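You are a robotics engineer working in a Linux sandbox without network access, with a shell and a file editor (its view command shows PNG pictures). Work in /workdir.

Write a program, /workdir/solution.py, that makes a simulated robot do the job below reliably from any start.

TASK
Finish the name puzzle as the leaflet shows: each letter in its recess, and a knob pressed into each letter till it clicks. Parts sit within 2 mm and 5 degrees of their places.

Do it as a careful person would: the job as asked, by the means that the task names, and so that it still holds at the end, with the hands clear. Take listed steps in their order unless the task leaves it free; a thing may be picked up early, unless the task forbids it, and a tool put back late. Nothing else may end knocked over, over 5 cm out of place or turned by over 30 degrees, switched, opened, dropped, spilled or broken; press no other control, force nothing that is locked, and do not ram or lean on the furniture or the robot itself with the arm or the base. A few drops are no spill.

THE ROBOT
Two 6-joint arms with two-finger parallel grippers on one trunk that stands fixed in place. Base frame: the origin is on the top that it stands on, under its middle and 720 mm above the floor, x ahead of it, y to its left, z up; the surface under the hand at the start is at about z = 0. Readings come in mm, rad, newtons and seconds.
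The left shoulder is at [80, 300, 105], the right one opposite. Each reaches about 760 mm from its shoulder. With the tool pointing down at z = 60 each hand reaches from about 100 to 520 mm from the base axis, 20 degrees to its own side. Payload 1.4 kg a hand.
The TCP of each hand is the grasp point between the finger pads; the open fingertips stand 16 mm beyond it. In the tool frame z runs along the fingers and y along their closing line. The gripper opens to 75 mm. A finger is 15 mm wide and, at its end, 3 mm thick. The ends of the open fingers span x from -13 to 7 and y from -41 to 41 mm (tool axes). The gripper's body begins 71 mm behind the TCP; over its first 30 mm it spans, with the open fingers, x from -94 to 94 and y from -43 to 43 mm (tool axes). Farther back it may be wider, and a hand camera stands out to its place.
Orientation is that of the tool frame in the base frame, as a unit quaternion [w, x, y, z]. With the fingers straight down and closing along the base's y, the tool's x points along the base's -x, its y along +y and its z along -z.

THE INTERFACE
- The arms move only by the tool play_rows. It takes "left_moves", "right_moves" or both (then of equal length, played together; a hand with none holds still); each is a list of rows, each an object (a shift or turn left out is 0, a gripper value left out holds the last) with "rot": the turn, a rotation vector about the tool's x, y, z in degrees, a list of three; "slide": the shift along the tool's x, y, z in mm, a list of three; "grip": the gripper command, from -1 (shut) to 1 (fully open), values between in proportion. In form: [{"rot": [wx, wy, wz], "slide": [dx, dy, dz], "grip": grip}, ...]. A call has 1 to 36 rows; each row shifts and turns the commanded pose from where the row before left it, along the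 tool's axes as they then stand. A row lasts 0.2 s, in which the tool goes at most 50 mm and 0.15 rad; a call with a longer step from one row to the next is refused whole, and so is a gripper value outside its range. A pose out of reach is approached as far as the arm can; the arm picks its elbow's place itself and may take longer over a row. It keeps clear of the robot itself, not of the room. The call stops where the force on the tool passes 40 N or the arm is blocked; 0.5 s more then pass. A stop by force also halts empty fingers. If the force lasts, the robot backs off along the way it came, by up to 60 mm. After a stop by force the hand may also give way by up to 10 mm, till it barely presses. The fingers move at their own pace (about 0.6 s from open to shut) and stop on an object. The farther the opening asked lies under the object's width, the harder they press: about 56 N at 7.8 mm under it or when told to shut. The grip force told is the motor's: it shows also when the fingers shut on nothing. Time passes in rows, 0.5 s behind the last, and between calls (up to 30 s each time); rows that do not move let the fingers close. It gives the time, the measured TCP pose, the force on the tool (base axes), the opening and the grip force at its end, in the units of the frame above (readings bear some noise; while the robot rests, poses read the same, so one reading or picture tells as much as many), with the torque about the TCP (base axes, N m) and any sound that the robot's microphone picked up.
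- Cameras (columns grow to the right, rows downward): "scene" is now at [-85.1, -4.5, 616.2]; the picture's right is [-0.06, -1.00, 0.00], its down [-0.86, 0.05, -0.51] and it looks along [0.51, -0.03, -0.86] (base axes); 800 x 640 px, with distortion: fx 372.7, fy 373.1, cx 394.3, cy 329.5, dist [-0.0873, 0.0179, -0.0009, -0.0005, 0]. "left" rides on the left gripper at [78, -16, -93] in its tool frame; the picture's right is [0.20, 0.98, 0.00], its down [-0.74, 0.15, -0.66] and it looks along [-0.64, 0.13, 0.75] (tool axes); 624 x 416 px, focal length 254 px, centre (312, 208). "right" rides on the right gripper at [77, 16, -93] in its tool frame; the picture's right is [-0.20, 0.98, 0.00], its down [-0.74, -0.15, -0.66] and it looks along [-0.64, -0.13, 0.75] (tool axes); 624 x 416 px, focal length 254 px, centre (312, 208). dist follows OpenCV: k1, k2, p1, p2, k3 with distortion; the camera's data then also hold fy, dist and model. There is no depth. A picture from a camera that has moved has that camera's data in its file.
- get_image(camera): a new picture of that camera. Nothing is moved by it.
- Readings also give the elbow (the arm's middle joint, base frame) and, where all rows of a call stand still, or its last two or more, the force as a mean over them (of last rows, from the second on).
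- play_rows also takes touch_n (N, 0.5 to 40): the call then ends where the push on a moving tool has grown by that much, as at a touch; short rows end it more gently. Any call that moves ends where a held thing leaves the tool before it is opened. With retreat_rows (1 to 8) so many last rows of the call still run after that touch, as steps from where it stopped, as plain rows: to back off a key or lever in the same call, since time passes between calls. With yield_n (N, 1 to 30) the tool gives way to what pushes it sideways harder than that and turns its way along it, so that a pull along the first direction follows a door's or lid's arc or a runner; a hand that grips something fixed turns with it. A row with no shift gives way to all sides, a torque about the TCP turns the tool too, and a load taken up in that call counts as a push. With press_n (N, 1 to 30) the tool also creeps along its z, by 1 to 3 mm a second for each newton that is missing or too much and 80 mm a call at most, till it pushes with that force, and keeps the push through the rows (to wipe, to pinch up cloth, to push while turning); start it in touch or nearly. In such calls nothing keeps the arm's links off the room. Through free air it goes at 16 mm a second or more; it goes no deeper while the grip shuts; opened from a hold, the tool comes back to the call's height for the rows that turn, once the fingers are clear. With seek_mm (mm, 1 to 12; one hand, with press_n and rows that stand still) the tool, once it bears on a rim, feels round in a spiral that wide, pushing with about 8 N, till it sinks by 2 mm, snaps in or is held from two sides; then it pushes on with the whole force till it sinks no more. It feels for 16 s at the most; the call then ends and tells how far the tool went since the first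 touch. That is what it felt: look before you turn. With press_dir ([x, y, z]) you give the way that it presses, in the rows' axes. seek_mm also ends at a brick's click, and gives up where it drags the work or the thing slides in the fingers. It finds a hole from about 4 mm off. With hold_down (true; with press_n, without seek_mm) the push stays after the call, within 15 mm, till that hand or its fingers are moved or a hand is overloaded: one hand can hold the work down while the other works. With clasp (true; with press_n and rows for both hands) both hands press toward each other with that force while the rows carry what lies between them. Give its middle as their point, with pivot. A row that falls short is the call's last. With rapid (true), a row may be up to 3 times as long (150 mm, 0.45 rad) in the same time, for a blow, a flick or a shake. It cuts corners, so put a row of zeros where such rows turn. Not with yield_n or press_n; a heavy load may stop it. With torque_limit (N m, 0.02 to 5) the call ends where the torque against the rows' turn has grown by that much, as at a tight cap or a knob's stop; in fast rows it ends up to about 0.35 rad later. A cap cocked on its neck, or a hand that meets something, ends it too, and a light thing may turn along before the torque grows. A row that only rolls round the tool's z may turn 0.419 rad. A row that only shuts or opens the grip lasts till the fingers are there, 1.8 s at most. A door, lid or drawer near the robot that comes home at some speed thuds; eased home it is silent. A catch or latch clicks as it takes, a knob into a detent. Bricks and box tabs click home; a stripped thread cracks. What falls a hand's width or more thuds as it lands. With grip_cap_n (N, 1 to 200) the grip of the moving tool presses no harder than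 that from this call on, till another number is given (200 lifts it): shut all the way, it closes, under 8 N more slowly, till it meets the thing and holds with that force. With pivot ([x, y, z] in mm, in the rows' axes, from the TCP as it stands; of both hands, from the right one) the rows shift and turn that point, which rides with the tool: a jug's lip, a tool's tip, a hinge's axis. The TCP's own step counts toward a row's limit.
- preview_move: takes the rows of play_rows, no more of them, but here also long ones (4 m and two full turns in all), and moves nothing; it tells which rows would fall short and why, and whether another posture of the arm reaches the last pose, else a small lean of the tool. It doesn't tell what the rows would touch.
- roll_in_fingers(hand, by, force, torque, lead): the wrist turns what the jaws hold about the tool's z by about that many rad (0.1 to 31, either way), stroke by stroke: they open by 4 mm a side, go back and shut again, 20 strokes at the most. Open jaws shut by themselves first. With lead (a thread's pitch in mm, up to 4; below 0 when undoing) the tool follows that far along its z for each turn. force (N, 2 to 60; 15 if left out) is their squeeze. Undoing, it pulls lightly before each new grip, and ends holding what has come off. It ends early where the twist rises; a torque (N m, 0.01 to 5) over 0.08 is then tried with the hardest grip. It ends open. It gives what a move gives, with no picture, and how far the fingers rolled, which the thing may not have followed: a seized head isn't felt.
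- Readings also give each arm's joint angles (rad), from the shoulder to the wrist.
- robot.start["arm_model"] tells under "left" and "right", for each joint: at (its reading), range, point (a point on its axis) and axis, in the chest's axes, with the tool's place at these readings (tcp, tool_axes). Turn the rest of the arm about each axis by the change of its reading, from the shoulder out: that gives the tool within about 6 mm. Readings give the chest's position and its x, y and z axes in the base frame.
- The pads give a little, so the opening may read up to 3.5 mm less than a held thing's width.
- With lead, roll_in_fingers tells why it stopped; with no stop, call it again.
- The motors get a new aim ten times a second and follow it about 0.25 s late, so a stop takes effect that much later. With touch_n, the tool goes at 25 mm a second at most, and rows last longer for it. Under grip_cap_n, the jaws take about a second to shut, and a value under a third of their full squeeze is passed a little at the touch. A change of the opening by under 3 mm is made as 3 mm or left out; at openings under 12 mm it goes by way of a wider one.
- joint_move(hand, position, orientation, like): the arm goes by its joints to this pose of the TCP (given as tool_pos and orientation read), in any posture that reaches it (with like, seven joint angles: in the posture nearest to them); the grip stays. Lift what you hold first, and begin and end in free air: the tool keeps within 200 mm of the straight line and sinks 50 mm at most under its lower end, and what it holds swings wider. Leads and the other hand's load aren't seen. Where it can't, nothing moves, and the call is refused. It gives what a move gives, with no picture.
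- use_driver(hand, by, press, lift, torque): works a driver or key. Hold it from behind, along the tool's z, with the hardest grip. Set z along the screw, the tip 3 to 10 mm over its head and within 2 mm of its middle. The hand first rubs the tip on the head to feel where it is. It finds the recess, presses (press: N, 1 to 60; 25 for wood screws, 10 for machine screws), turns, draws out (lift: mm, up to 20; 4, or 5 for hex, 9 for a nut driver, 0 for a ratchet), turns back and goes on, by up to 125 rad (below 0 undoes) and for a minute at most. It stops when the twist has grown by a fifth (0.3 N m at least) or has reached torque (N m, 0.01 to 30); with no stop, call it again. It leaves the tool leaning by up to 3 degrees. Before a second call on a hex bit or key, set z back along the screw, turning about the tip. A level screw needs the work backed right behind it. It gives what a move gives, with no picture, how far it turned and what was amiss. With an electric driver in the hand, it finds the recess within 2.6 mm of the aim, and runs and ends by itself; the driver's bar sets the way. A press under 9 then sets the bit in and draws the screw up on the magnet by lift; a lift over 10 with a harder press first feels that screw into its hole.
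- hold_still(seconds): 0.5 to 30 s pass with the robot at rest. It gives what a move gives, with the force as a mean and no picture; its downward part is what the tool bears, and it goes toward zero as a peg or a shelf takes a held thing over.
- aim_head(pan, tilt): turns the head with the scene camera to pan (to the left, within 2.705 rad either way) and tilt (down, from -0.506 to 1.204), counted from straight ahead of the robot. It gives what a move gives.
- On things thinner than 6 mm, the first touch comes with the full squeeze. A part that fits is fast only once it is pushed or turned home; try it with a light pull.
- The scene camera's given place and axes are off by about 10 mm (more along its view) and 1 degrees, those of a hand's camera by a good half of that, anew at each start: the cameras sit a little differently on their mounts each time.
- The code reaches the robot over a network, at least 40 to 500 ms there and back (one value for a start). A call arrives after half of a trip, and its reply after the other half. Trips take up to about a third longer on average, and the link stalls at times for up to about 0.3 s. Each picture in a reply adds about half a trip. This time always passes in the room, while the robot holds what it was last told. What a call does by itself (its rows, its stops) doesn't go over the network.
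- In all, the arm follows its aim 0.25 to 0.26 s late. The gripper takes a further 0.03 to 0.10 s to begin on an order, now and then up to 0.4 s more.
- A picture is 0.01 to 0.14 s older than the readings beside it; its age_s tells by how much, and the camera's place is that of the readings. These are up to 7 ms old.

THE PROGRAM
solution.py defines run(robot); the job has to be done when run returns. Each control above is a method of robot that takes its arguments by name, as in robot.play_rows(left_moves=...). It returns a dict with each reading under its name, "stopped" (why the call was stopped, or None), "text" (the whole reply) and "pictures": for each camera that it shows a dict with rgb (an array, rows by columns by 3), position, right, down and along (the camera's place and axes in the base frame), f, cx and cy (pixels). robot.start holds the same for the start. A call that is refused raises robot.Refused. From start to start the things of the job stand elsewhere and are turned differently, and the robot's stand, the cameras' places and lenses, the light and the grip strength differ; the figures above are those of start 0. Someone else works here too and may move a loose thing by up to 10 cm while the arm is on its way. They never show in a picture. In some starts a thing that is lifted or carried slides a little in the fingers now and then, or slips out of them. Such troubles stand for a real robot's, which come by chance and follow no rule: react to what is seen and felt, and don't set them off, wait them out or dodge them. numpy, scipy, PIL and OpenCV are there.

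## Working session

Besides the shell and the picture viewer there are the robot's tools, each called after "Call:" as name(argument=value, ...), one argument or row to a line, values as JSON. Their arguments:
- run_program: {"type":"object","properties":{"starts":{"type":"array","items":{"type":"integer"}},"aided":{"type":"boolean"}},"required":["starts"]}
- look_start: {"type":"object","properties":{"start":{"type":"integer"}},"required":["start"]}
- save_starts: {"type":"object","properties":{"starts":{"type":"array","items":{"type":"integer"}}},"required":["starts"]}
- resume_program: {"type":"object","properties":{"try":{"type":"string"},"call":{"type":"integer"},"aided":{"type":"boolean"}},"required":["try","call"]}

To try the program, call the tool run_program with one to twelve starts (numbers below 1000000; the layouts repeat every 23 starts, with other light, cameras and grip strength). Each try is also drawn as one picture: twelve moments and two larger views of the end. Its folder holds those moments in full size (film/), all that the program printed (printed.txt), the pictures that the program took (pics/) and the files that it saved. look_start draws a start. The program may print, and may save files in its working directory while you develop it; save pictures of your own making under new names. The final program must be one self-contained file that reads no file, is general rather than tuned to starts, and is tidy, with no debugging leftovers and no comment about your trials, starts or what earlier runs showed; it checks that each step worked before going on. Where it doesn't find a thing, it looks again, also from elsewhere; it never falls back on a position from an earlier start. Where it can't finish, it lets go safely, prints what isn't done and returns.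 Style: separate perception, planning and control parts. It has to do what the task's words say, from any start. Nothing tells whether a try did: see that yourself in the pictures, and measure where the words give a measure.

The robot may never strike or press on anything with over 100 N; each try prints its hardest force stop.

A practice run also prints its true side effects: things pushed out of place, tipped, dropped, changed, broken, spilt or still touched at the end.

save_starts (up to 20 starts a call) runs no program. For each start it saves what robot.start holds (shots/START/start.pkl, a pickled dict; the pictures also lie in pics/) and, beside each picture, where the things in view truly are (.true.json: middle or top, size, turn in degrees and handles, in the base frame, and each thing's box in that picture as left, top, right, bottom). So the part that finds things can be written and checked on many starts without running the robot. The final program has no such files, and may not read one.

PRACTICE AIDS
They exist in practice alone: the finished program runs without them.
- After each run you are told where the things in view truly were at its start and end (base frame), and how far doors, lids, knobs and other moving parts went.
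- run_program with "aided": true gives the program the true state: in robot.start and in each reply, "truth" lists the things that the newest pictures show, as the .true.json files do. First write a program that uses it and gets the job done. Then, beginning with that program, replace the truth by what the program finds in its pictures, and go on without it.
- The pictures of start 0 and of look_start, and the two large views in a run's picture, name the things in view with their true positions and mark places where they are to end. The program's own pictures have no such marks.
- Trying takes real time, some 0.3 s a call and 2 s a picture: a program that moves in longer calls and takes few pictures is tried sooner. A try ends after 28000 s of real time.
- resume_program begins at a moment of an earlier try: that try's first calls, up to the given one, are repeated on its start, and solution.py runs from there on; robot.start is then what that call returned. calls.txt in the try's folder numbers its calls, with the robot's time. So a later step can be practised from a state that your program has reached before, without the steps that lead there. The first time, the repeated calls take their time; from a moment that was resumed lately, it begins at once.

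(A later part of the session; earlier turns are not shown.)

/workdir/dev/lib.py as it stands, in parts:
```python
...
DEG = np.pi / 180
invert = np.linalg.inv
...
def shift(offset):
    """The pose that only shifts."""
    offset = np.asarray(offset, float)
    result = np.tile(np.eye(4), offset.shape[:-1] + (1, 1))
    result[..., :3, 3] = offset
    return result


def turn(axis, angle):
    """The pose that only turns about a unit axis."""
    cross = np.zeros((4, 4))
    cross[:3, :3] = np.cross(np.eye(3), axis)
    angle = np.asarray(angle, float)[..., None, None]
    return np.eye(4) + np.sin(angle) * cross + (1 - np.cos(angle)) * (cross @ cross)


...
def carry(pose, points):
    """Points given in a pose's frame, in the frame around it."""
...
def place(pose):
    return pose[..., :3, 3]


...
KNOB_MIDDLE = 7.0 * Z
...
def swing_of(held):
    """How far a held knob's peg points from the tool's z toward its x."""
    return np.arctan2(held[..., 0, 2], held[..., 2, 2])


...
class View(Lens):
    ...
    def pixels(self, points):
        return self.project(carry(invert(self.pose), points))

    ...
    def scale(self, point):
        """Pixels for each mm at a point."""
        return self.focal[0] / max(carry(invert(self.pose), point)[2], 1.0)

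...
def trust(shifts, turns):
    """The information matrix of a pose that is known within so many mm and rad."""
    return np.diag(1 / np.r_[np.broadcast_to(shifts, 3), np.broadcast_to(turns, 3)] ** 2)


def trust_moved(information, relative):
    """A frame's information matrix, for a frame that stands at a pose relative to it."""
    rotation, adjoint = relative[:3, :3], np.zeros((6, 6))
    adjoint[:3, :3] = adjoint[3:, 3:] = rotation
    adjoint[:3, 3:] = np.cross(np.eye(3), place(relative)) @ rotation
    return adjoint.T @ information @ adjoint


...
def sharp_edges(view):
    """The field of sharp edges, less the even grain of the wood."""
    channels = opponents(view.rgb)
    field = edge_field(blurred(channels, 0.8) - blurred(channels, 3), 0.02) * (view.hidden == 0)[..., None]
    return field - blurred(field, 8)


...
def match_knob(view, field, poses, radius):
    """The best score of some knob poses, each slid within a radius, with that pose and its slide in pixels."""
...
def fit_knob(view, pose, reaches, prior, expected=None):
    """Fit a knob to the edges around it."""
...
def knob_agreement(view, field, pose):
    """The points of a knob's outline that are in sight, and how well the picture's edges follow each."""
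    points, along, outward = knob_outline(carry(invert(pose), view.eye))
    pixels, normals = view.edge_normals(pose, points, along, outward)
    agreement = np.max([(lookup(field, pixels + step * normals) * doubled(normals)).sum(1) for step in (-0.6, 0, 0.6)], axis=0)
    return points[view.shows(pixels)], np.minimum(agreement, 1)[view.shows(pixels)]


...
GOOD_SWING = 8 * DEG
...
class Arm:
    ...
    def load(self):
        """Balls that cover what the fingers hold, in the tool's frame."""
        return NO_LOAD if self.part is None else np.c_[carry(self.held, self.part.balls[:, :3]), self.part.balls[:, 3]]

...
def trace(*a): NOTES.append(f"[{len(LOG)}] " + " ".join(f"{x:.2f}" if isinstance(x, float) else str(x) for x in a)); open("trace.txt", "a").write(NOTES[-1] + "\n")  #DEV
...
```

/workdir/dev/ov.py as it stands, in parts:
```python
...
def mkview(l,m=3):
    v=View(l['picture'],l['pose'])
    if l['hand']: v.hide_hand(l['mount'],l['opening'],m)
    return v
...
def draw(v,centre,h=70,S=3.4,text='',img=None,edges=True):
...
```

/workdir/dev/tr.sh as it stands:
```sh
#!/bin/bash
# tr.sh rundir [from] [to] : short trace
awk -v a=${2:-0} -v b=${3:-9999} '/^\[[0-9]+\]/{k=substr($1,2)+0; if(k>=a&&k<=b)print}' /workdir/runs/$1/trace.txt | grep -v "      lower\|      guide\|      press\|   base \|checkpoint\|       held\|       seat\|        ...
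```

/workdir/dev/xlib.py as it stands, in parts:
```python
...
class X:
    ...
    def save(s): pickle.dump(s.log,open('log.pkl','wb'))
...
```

```bash
cd /workdir/dev; cat > w4.py <<'E'
from u1 import *
cases=[(84,72),(84,73),(82,87),(82,88),(83,96),(83,97),(83,90),(83,91),(80,101),(80,102),(80,103),(80,104),(80,105),(80,106),(80,107),(80,108),(90,66),(90,67),(71,72),(71,73)]
ims=[];cache={}
for s,k in cases:
    if s not in cache: cache={s:load(f'028_start{s}')['views']}
    l=cache[s][k-1]; v=mkview(l,1)
    c=carry(l['tool'],[0,0,14.])
    im=draw(v,c,h=36,S=4,text=f'{s}/{k}',edges=False)
    d=ImageDraw.Draw(im); cc=np.round(v.pixels(c)).astype(int)
    for p in l.get('knobs',[]):
        px=(v.pixels(carry(p,np.array([[0,0,0],[0,0,13.65],[0,0,21.5]])))-cc+36.5)*4
        for x,y in px: d.ellipse((x-2,y-2,x+2,y+2),fill=(255,0,255))
    ims.append(im)
s=Image.new('RGB',(288*5,288*4))
for i,im in enumerate(ims): s.paste(im,((i%5)*288,(i//5)*288))
s.save('/workdir/m1.png')
E
python3 w4.py
```

```text
(no output)
```

View /workdir/m1.png

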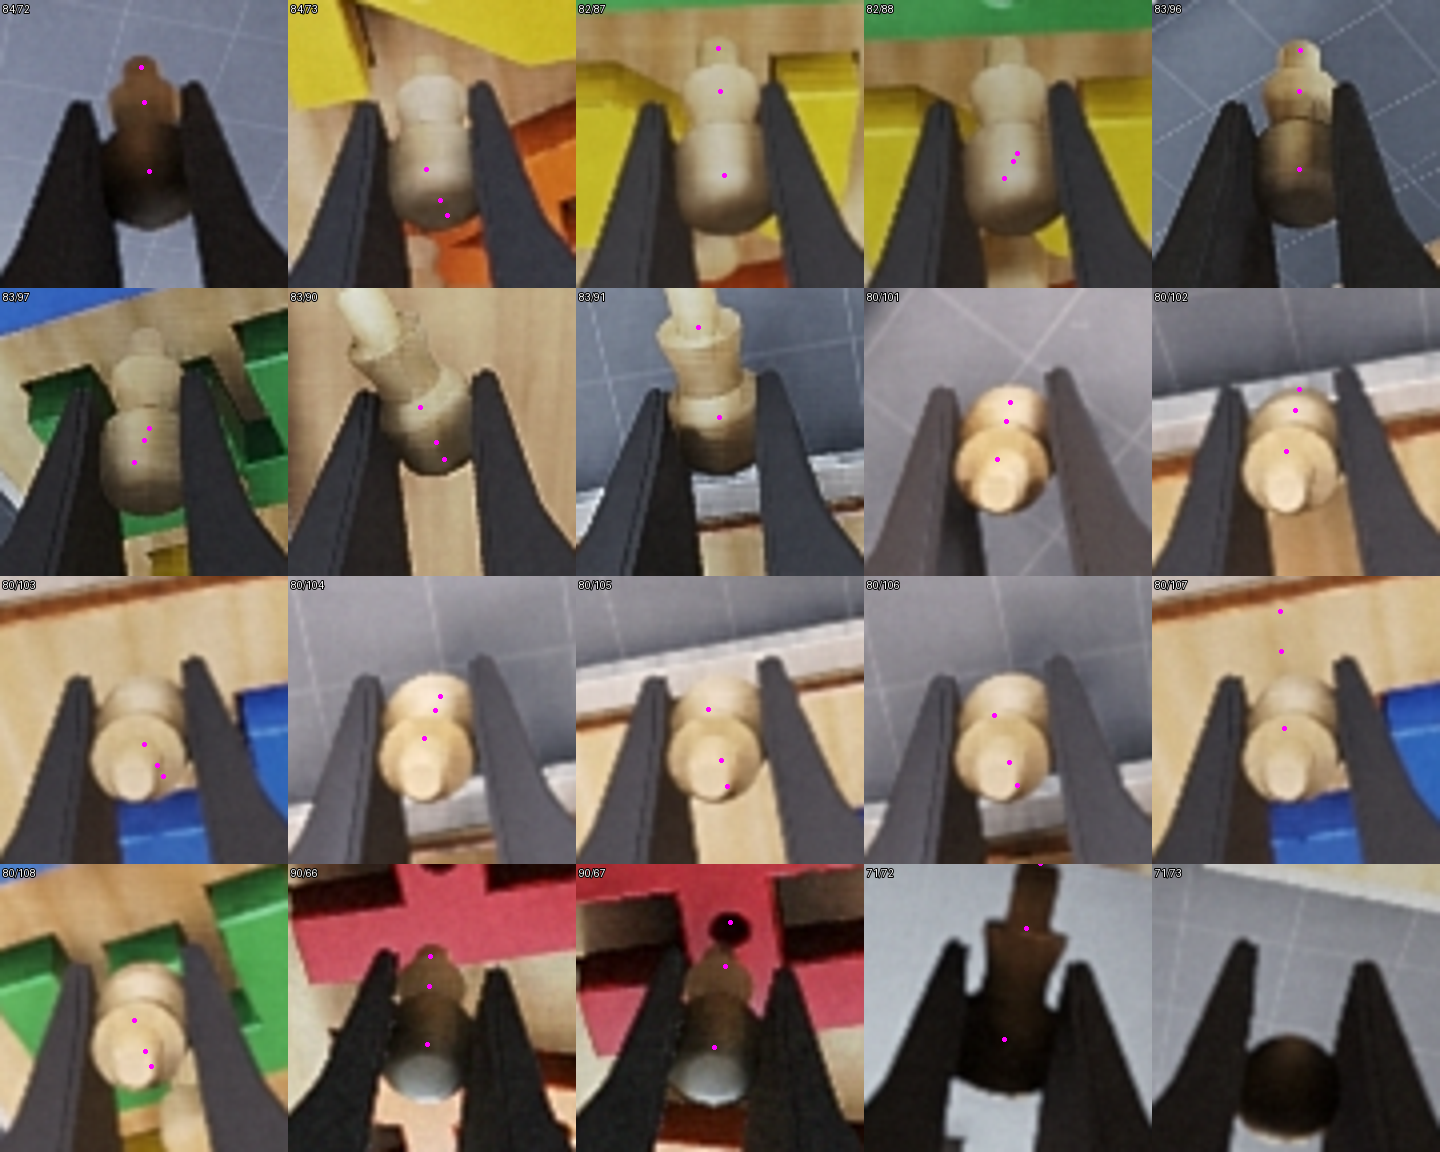

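```bash
cd /workdir/dev; dev=1; ../dev/tr.sh 028_start80 84 101; cat > w5.py <<'E'
from u1 import *
ims=[]
V=load('028_start80')['views']
for k in (86,87,88,89,90,91,92,93,94,95,96,97,98,99,100):
    l=V[k-1]; v=mkview(l,1)
    ps=l.get('knobs',[])
    if ps:
        for p in ps[:2]:
            c=carry(p,KNOB_MIDDLE)
            im=draw(v,c,h=36,S=4,text=f'{k}',edges=False)
            d=ImageDraw.Draw(im); cc=np.round(v.pixels(c)).astype(int)
            px=(v.pixels(carry(p,np.array([[0,0,0],[0,0,13.65],[0,0,21.5]])))-cc+36.5)*4
            for x,y in px: d.ellipse((x-2,y-2,x+2,y+2),fill=(255,0,255))
            ims.append(im)
    else:
        im=Image.fromarray(np.uint8(v.rgb)).resize((288,192)); ImageDraw.Draw(im).text((3,3),str(k)); ims.append(im)
s=Image.new('RGB',(288*5,288*4))
for i,im in enumerate(ims[:20]): s.paste(im,((i%5)*288,(i//5)*288))
s.save('/workdir/m1.png')
E
python3 w5.py
```

```text
[84] hover [ 0.32 -0.42 -2.61 0.21 0.09 0. ]
[84] touch 1.78 5.00
[84] grip 11.50 13.00
[84] expected [-1.43 0. 12.59] 66.48
[85] held knob [-1.27 0.1 13.26] 69.37 -1.23 11.50
[85] pivot [181. -22. -11.] 29.00
[86] held knob [-1.82 0.08 13.99] 66.73 -1.44 11.50
[86] sighted L 0.87 89 [-0.5 1.4 -0.59]
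[87] held knob [-2.85 0.25 14.24] 4.42 -2.35 11.50
[87] SETBACK the knob is sliding out of the fingers
[87] laid -0.21 [198.31 28.5 40.83]
[87] ===== do_knob L 1999.80
[89] knob 0.76 [218.68 12.48 11.65] [ 0.94 -0.33 -0.12] 0
[89] SETBACK a knob is no longer where it was
[89] ===== do_knob L 2032.00
[92] knob 0.76 [206.75 15.08 11.65] [-0.99 -0.03 -0.12] 0
[92] searched 10 ['H', 'A', 'Z', 'E', 'L'] [(0.76, array([207., 15., 12.]))]
[92] SETBACK a knob is no longer where it was
[92] ===== do_knob L 2055.30
[93] knob 0.72 [217.94 12.39 11.65] [ 0.91 -0.39 -0.12] 0
[93] move right True 3.52 7.00 75.00 [ 7.97 -0. ] [ 0.09 -0. 10.12]
[94] hover False
[94] SETBACK the knob is not seen under the hand
[94] ===== do_knob L 2095.40
[98] knob 0.81 [210.96 21.3 11.65] [-0.28 0.95 -0.12] 0
[98] searched 9 ['H', 'A', 'Z', 'E', 'L'] [(0.81, array([211., 21., 12.]))]
[98] SETBACK a knob is no longer where it was
[98] ===== do_knob L 2174.40
[99] knob 0.75 [217.22 10.07 11.65] [ 0.71 -0.7 -0.12] 0
[99] move right True 3.42 7.00 59.00 [23.3 -0. ] [-2.05 -0. 10.11]
[100] hover [-0.03 0.16 0.13 -0.77 0.11 -0.01]
[100] touch 1.24 5.00
[100] grip 11.50 13.00
[100] expected [-0.95 0. 10.64] 58.90
[101] held knob [-1.19 -1.73 10.59] -17.01 2.28 11.50
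[101] pivot [181. 0. -11.] 22.00
```

View /workdir/m1.png

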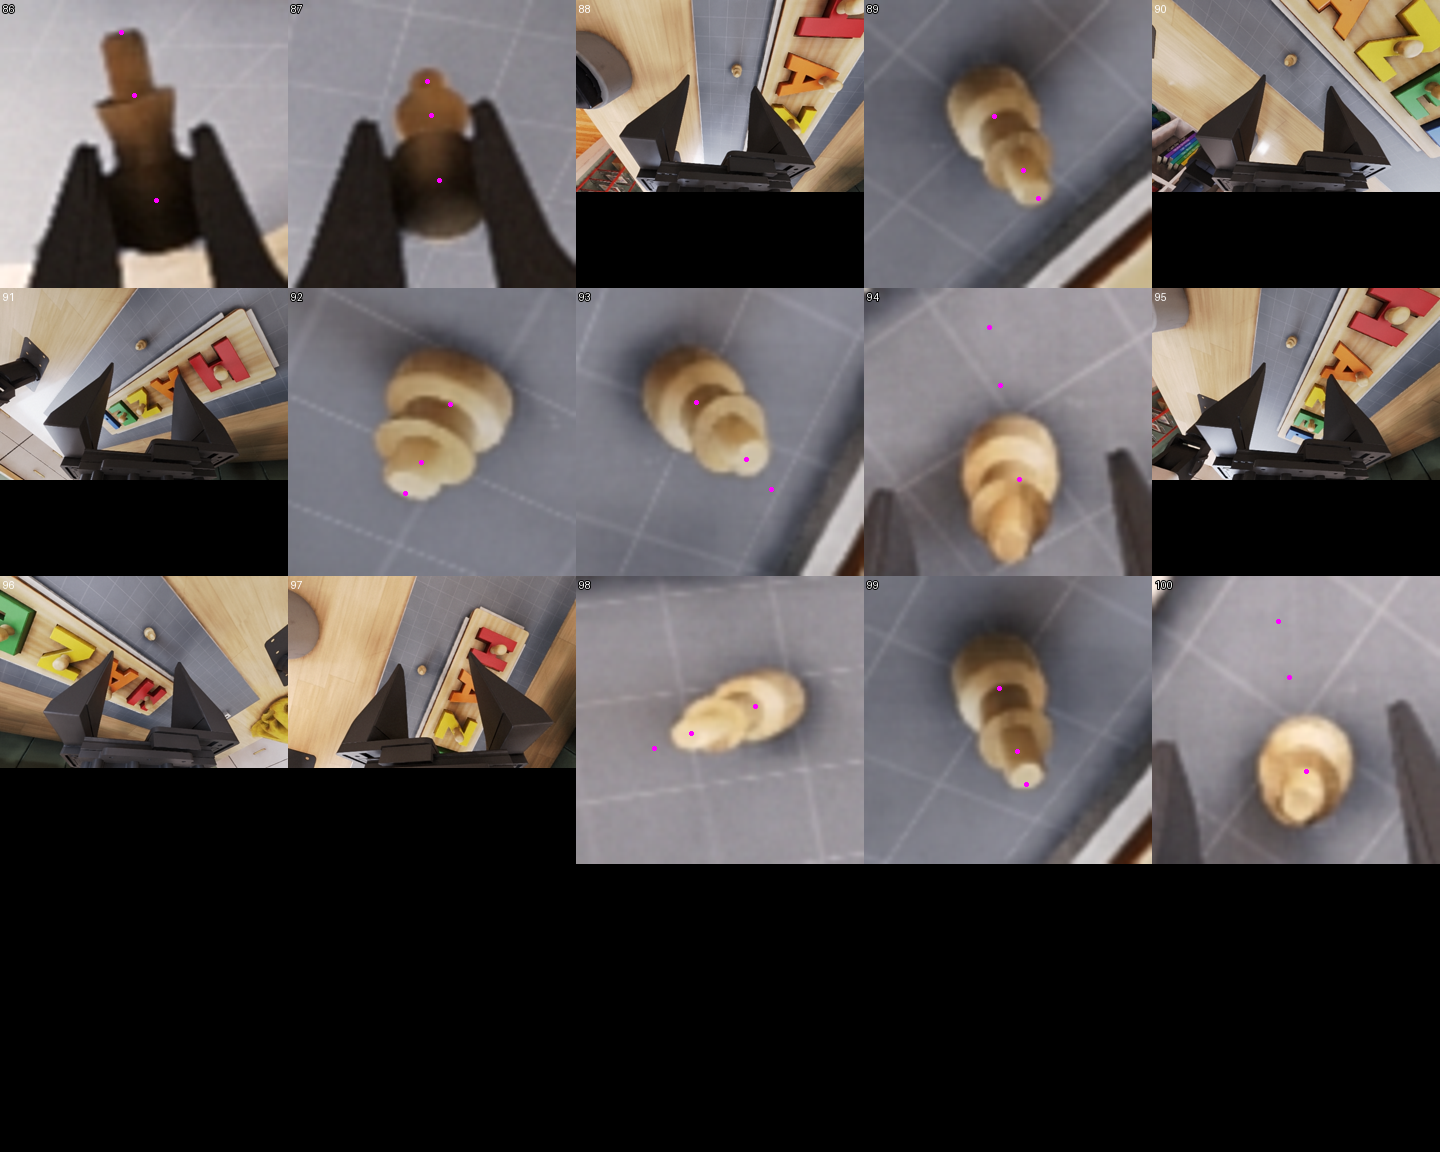

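```bash
cd /workdir/dev; grep -h -B4 "sliding out" ../runs/028_*/trace.txt | grep "held knob"; cat > w6.py <<'E'
from u1 import *
import re
rows=[]
for r in sorted(glob.glob('/workdir/runs/026_*')+glob.glob('/workdir/runs/028_*')+glob.glob('/workdir/runs/027_*')):
    if not os.path.exists(r+'/log.pkl'): continue
    V=pickle.load(open(r+'/log.pkl','rb'))['views']
    prev=None; kind=None; hs=[]
    for line in open(r+'/trace.txt'):
        m=re.match(r'\[(\d+)\]\s+(.*)',line)
        if not m: continue
        k,t=int(m[1]),m[2]
        nums=[float(x) for x in re.findall(r'-?\d+\.?\d*',t)]
        if t.startswith('expected'): prev=shift(nums[:3])@turn(Y,nums[3]*DEG); kind='picked'
        elif t.startswith('sighted'): prev=shift(place(prev))@turn(Y,GOOD_SWING); kind='pivoted'
        elif t.startswith('held knob'):
            l=V[k-1]; got=invert(l['tool'])@l['knobs'][0]
            rows.append(dict(run=r[-11:],k=k,l={a:b for a,b in l.items()},expected=prev,kind=kind,got=got,hs=hs)); prev=got; kind='same'; hs=[]
        elif t.startswith('held '):
            hs=(hs+[nums])[-3:]
        elif 'knob is not seen well' in t:
            rows.append(dict(run=r[-11:],k=k,l=V[k-1],expected=prev,kind=kind,got=None,hs=hs))
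for x in rows: x['l']['picture']['rgb']=np.uint8(x['l']['picture']['rgb'])
pickle.dump(rows,open('/workdir/dev/heldviews.pkl','wb'))
print(len(rows),Counter(x['kind'] for x in rows))
odd=[x for x in rows if x['got'] is None or abs(swing_of(x['got'])-swing_of(x['expected']))>11*DEG]
print(len(odd))
ims=[]
for x in odd:
    l=x['l']; v=mkview(l,1); c=carry(l['tool'],[0,0,15.])
    g='None' if x['got'] is None else f"{swing_of(x['got'])/DEG:.0f}"
    im=draw(v,c,h=36,S=2.5,text=f"{x['run'][-2:]}/{x['k']} {x['kind'][:4]} {swing_of(x['expected'])/DEG:.0f}>{g} m{x['hs'][0][0] if x['hs'] else 0}",edges=False)
    d=ImageDraw.Draw(im); cc=np.round(v.pixels(c)).astype(int)
    if x['got'] is not None:
      for a,b in (v.pixels(carry(l['tool']@x['got'],np.array([[0,0,0],[0,0,13.65],[0,0,21.5]])))-cc+36.5)*2.5: d.ellipse((a-2,b-2,a+2,b+2),fill=(255,0,255))
    ims.append(im)
s=Image.new('RGB',(180*9,180*((len(ims)+8)//9)))
for i,im in enumerate(ims): s.paste(im,((i%9)*180,(i//9)*180))
s.save('/workdir/m1.png')
E
sed -i '1a import os' w6.py; python3 w6.py
```

```text
[113]    held knob [-2.97  0.23 14.15] 14.53 2.10 11.50
[66]    held knob [-3.71 -0.26 16.01] 8.94 0.28 11.50
[57]    held knob [-1.65 -0.27 16.65] 7.44 1.86 11.50
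[87]    held knob [-2.85  0.25 14.24] 4.42 -2.35 11.50
[101]    held knob [-0.19  0.16 14.11] 13.72 0.67 11.50
887 Counter({'same': 445, 'pivoted': 224, 'picked': 218})
155
```

View /workdir/m1.png

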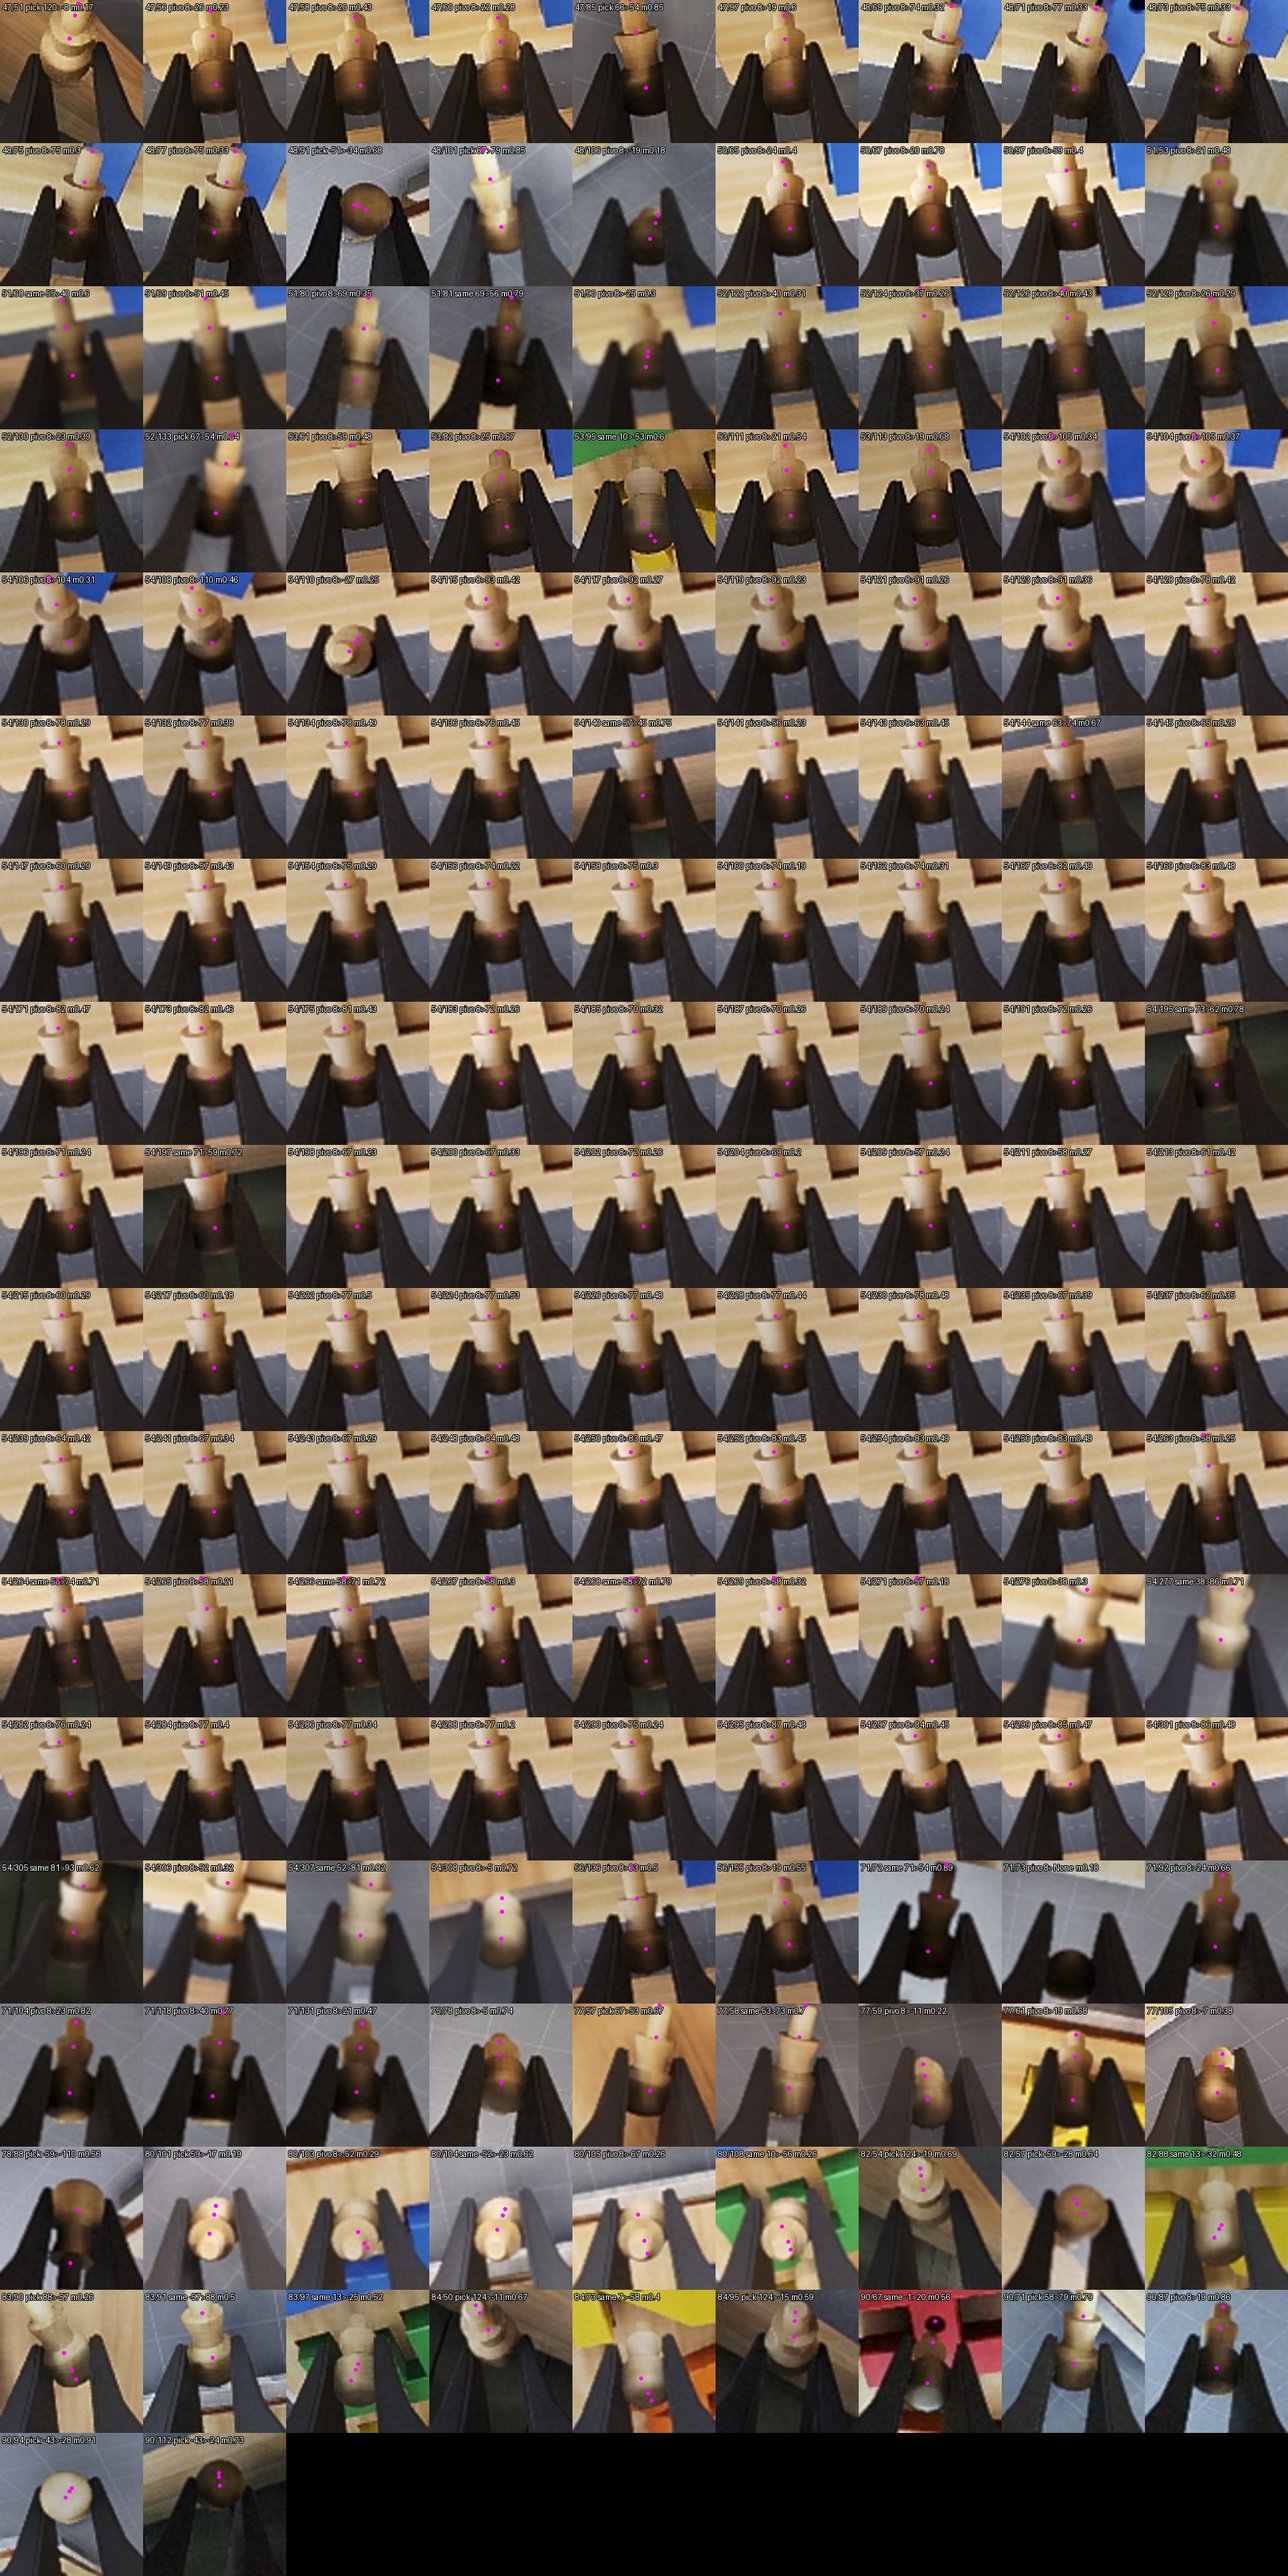

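```bash
cd /workdir/dev; cat > w7.py <<'E'
from u1 import *
import sys
rows=pickle.load(open('/workdir/dev/heldviews.pkl','rb'))
def options(view, tool, expected):
    field, head = sharp_edges(view), shift(place(expected) * [1, 0, 1])
    found = []
    for swings, radius in ((np.array([swing_of(expected)]), 1.5), (np.arange(-12, 113, 4) * DEG, 4),
                                  (np.arange(-96, -12, 8) * DEG, 3),(np.arange(120, 185, 8) * DEG, 3)):
        _, pose, slide = match_knob(view, field, tool @ head @ turn(Y, swings), radius)
        slid = shift(view.pose[:3, :2] @ slide / view.scale(place(pose))) @ pose
        prior = trust_moved(trust((1.8, 0.7, 0.8), 1), turn(Y, swing_of(invert(tool) @ pose))) + trust(100, (0.08, 0.2, 0.01))
        fit = fit_knob(view, slid, (2, 2, 2), prior, pose)
        agreement = knob_agreement(view, field, fit.pose)[1]
        found.append(((agreement - 0.3).sum(), agreement.mean(), invert(tool) @ fit.pose))
    return found
out=[]
part=int(sys.argv[1])
for i,x in enumerate(rows):
    if i%2!=part or (x['run'][-2:]=='54' and x['k']>130): continue
    l=x['l']; out.append((i,options(mkview(l,1),l['tool'],x['expected'])))
pickle.dump(out,open(f'/workdir/dev/heldopt{part}.pkl','wb'))
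E
time (OMP_NUM_THREADS=1 python3 w7.py 0 & OMP_NUM_THREADS=1 python3 w7.py 1; wait)
cat > w8.py <<'E'
from u1 import *
rows=pickle.load(open('/workdir/dev/heldviews.pkl','rb'))
opts=sorted(pickle.load(open('heldopt0.pkl','rb'))+pickle.load(open('heldopt1.pkl','rb')),key=lambda o:o[0])
for i,o in opts:
    x=rows[i]; b=max(range(1,4),key=lambda k:o[k][0]); d=o[b][0]-o[0][0]
    if d>1.0 and abs(swing_of(o[b][2])-swing_of(o[0][2]))>5*DEG and d<14:
        print(x['run'][-2:],x['k'],x['kind'],f"exp {swing_of(x['expected'])/DEG:.0f} d {d:.1f} |",' | '.join(f"{s:.1f} {m:.2f} {swing_of(h)/DEG:.0f}" for s,m,h in o))
E
python3 w8.py
```

```text
47 68 same exp 67 d 1.8 | 30.6 0.88 67 | 32.3 0.90 54 | 6.8 0.57 -45 | 6.0 0.49 142
48 64 picked exp 66 d 5.9 | 24.1 0.84 60 | 30.0 0.86 71 | 10.0 0.66 -42 | 4.7 0.49 144
48 91 picked exp -51 d 9.6 | 5.8 0.69 -43 | 9.7 0.60 -22 | 15.4 0.83 -34 | 10.2 0.71 146
48 104 picked exp 66 d 4.1 | 26.0 0.80 62 | 30.1 0.88 71 | 2.5 0.42 -36 | 1.3 0.35 143
50 64 same exp 69 d 5.0 | 26.3 0.83 65 | 31.3 0.85 73 | 7.6 0.59 -38 | 8.1 0.61 142
51 53 pivoted exp 8 d 13.9 | 8.9 0.48 7 | 22.8 0.71 21 | 5.4 0.51 -29 | 2.3 0.37 144
51 69 pivoted exp 8 d 10.3 | 9.4 0.45 17 | 19.6 0.68 51 | 4.4 0.48 -43 | 4.7 0.45 116
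51 90 pivoted exp 8 d 10.1 | -0.1 0.30 4 | 7.4 0.48 -5 | 10.0 0.76 -25 | 7.7 0.56 145
52 83 picked exp 67 d 3.3 | 28.6 0.85 62 | 31.9 0.85 73 | 5.6 0.56 -44 | 6.7 0.56 151
53 61 pivoted exp 8 d 12.0 | 9.2 0.48 14 | 21.2 0.71 59 | 4.6 0.49 -36 | 8.6 0.58 146
53 73 picked exp 66 d 4.4 | 26.0 0.80 66 | 30.4 0.86 58 | 9.1 0.59 -43 | 7.4 0.53 140
53 82 pivoted exp 8 d 11.8 | 16.0 0.67 14 | 27.8 0.80 25 | 6.3 0.60 -24 | 4.8 0.62 146
53 95 same exp 10 d 3.0 | 13.0 0.60 9 | 9.3 0.52 99 | 16.0 0.79 -53 | 3.6 0.54 132
53 106 picked exp -43 d 6.5 | 3.3 0.44 -42 | 8.5 0.51 -6 | 9.9 0.57 -33 | 4.4 0.67 152
53 111 pivoted exp 8 d 10.7 | 10.8 0.54 15 | 21.5 0.65 21 | 6.2 0.67 -48 | 10.1 0.64 143
54 58 same exp 16 d 4.4 | 8.7 0.49 17 | 10.6 0.52 116 | 0.0 0.30 -38 | 13.1 0.62 119
54 93 picked exp 67 d 5.5 | 27.9 0.89 63 | 33.4 0.90 73 | 8.8 0.62 -29 | 9.7 0.65 145
54 94 same exp 73 d 2.3 | 27.8 0.81 68 | 30.1 0.82 79 | 9.2 0.65 -40 | 7.1 0.55 145
54 108 pivoted exp 8 d 11.7 | 7.3 0.46 6 | 19.0 0.73 110 | 6.7 0.55 -28 | 6.6 0.63 151
56 136 pivoted exp 8 d 9.9 | 10.8 0.50 19 | 20.6 0.71 63 | 10.8 0.64 -42 | 6.2 0.54 143
56 155 pivoted exp 8 d 12.9 | 12.3 0.55 12 | 25.2 0.74 19 | 11.0 0.82 -45 | 7.7 0.82 147
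71 68 picked exp -59 d 1.1 | 9.2 0.72 -53 | 5.0 0.53 -18 | 10.3 0.59 -30 | 3.7 0.57 134
71 73 pivoted exp 8 d 6.6 | -5.5 0.18 16 | 1.1 0.32 5 | -3.0 0.21 -71 | 0.5 0.33 163
71 118 pivoted exp 8 d 2.6 | 28.4 0.77 30 | 31.0 0.85 40 | 4.5 0.45 -43 | 6.1 0.51 141
73 57 picked exp 67 d 1.4 | 32.1 0.86 59 | 33.5 0.91 66 | 5.2 0.63 -42 | 4.7 0.46 143
75 66 picked exp 67 d 5.0 | 29.8 0.86 68 | 34.8 0.89 76 | 2.4 0.40 -44 | 3.2 0.42 144
75 73 picked exp -59 d 2.0 | 13.2 0.88 -59 | 6.9 0.57 -14 | 8.9 0.72 -25 | 15.2 0.84 127
77 57 picked exp 67 d 1.9 | 19.5 0.67 61 | 21.4 0.63 53 | 4.9 0.50 -37 | 6.2 0.51 142
77 58 same exp 53 d 7.8 | 19.6 0.70 58 | 27.4 0.76 73 | -1.9 0.20 -33 | -0.3 0.29 143
77 105 pivoted exp 8 d 11.7 | 4.6 0.38 9 | 16.2 0.82 -7 | 11.0 0.61 -59 | 13.9 0.82 165
77 111 same exp 18 d 6.2 | 9.4 0.46 17 | 15.6 0.63 8 | 11.2 0.67 -25 | 6.4 0.59 149
78 92 same exp 60 d 5.1 | 25.7 0.81 61 | 30.8 0.90 56 | 10.8 0.69 -42 | 0.1 0.30 149
79 96 same exp 78 d 1.8 | 22.4 0.70 80 | 24.2 0.71 37 | 8.5 0.63 -37 | 7.8 0.55 141
80 85 picked exp 66 d 4.0 | 23.4 0.76 63 | 27.4 0.78 70 | 8.8 0.70 -38 | 7.9 0.57 140
80 103 pivoted exp 8 d 5.3 | -0.4 0.29 16 | 1.4 0.35 -11 | 4.7 0.53 -52 | 4.8 0.51 149
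80 104 same exp -52 d 7.1 | 6.4 0.62 -54 | 7.7 0.70 -23 | 13.5 0.78 -23 | 9.2 0.76 151
80 105 pivoted exp 8 d 12.4 | -1.8 0.26 1 | 2.6 0.38 -5 | 10.6 0.60 -67 | 0.6 0.35 150
80 106 same exp -67 d 1.6 | 7.2 0.50 -65 | 6.7 0.49 -11 | 8.5 0.80 -27 | 8.8 0.68 150
80 108 same exp 10 d 11.6 | -1.5 0.26 9 | 8.7 0.56 -14 | 10.0 0.72 -56 | 9.8 0.63 162
81 61 same exp 72 d 1.2 | 33.0 0.88 66 | 34.1 0.90 53 | 7.2 0.60 -41 | 3.1 0.40 141
82 54 picked exp 124 d 1.4 | 11.4 0.69 126 | 11.1 0.56 -13 | 12.8 0.68 -19 | 3.3 0.43 144
82 57 picked exp -59 d 7.4 | 5.7 0.64 -51 | 9.9 0.71 -17 | 13.1 0.77 -28 | 8.0 0.62 140
82 68 same exp 56 d 7.4 | 20.3 0.72 57 | 27.8 0.82 50 | 3.2 0.44 -41 | 4.8 0.48 140
82 88 same exp 13 d 2.5 | 8.9 0.48 15 | 10.0 0.50 0 | 11.4 0.72 -32 | 9.3 0.63 148
83 83 pivoted exp 8 d 10.4 | 13.8 0.57 -2 | 24.2 0.89 6 | 0.9 0.61 -37 | 6.2 0.81 149
83 90 picked exp 88 d 8.3 | 0.0 0.30 100 | 4.5 0.41 -7 | 8.3 0.52 -57 | 1.5 0.35 145
83 97 same exp 13 d 4.0 | 9.4 0.52 14 | 11.9 0.68 -17 | 13.4 0.68 -25 | 8.1 0.58 144
84 50 picked exp 124 d 4.1 | 14.5 0.67 127 | 18.6 0.72 -11 | 7.5 0.59 -35 | 16.8 0.70 132
84 73 same exp 7 d 5.3 | 4.6 0.40 8 | 6.2 0.55 -23 | 9.9 0.61 -58 | 2.4 0.43 150
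84 95 picked exp 124 d 5.5 | 9.7 0.59 125 | 15.2 0.71 -14 | 13.2 0.66 -15 | 1.9 0.38 151
90 67 same exp -1 d 4.9 | 9.4 0.56 -0 | 14.4 0.56 20 | 4.0 0.54 -26 | 3.7 0.61 144
90 71 picked exp 58 d 8.2 | 22.4 0.79 50 | 30.6 0.84 79 | 8.0 0.62 -44 | 1.1 0.58 141
90 94 picked exp -43 d 4.7 | 11.5 0.91 -44 | 10.9 0.91 -24 | 16.2 0.92 -28 | 11.1 0.92 142
90 112 picked exp -43 d 4.8 | 10.2 0.76 -43 | 13.7 0.77 -22 | 15.0 0.90 -24 | 8.5 0.67 145/workdir/dev/w7.py:14: RuntimeWarning: Mean of empty slice.
  found.append(((agreement - 0.3).sum(), agreement.mean(), invert(tool) @ fit.pose))
numpy/_core/_methods.py:144: RuntimeWarning: invalid value encountered in scalar divide
  ret = ret.dtype.type(ret / rcount)

real	1m10.445s
user	2m3.331s
sys	0m7.817s
```

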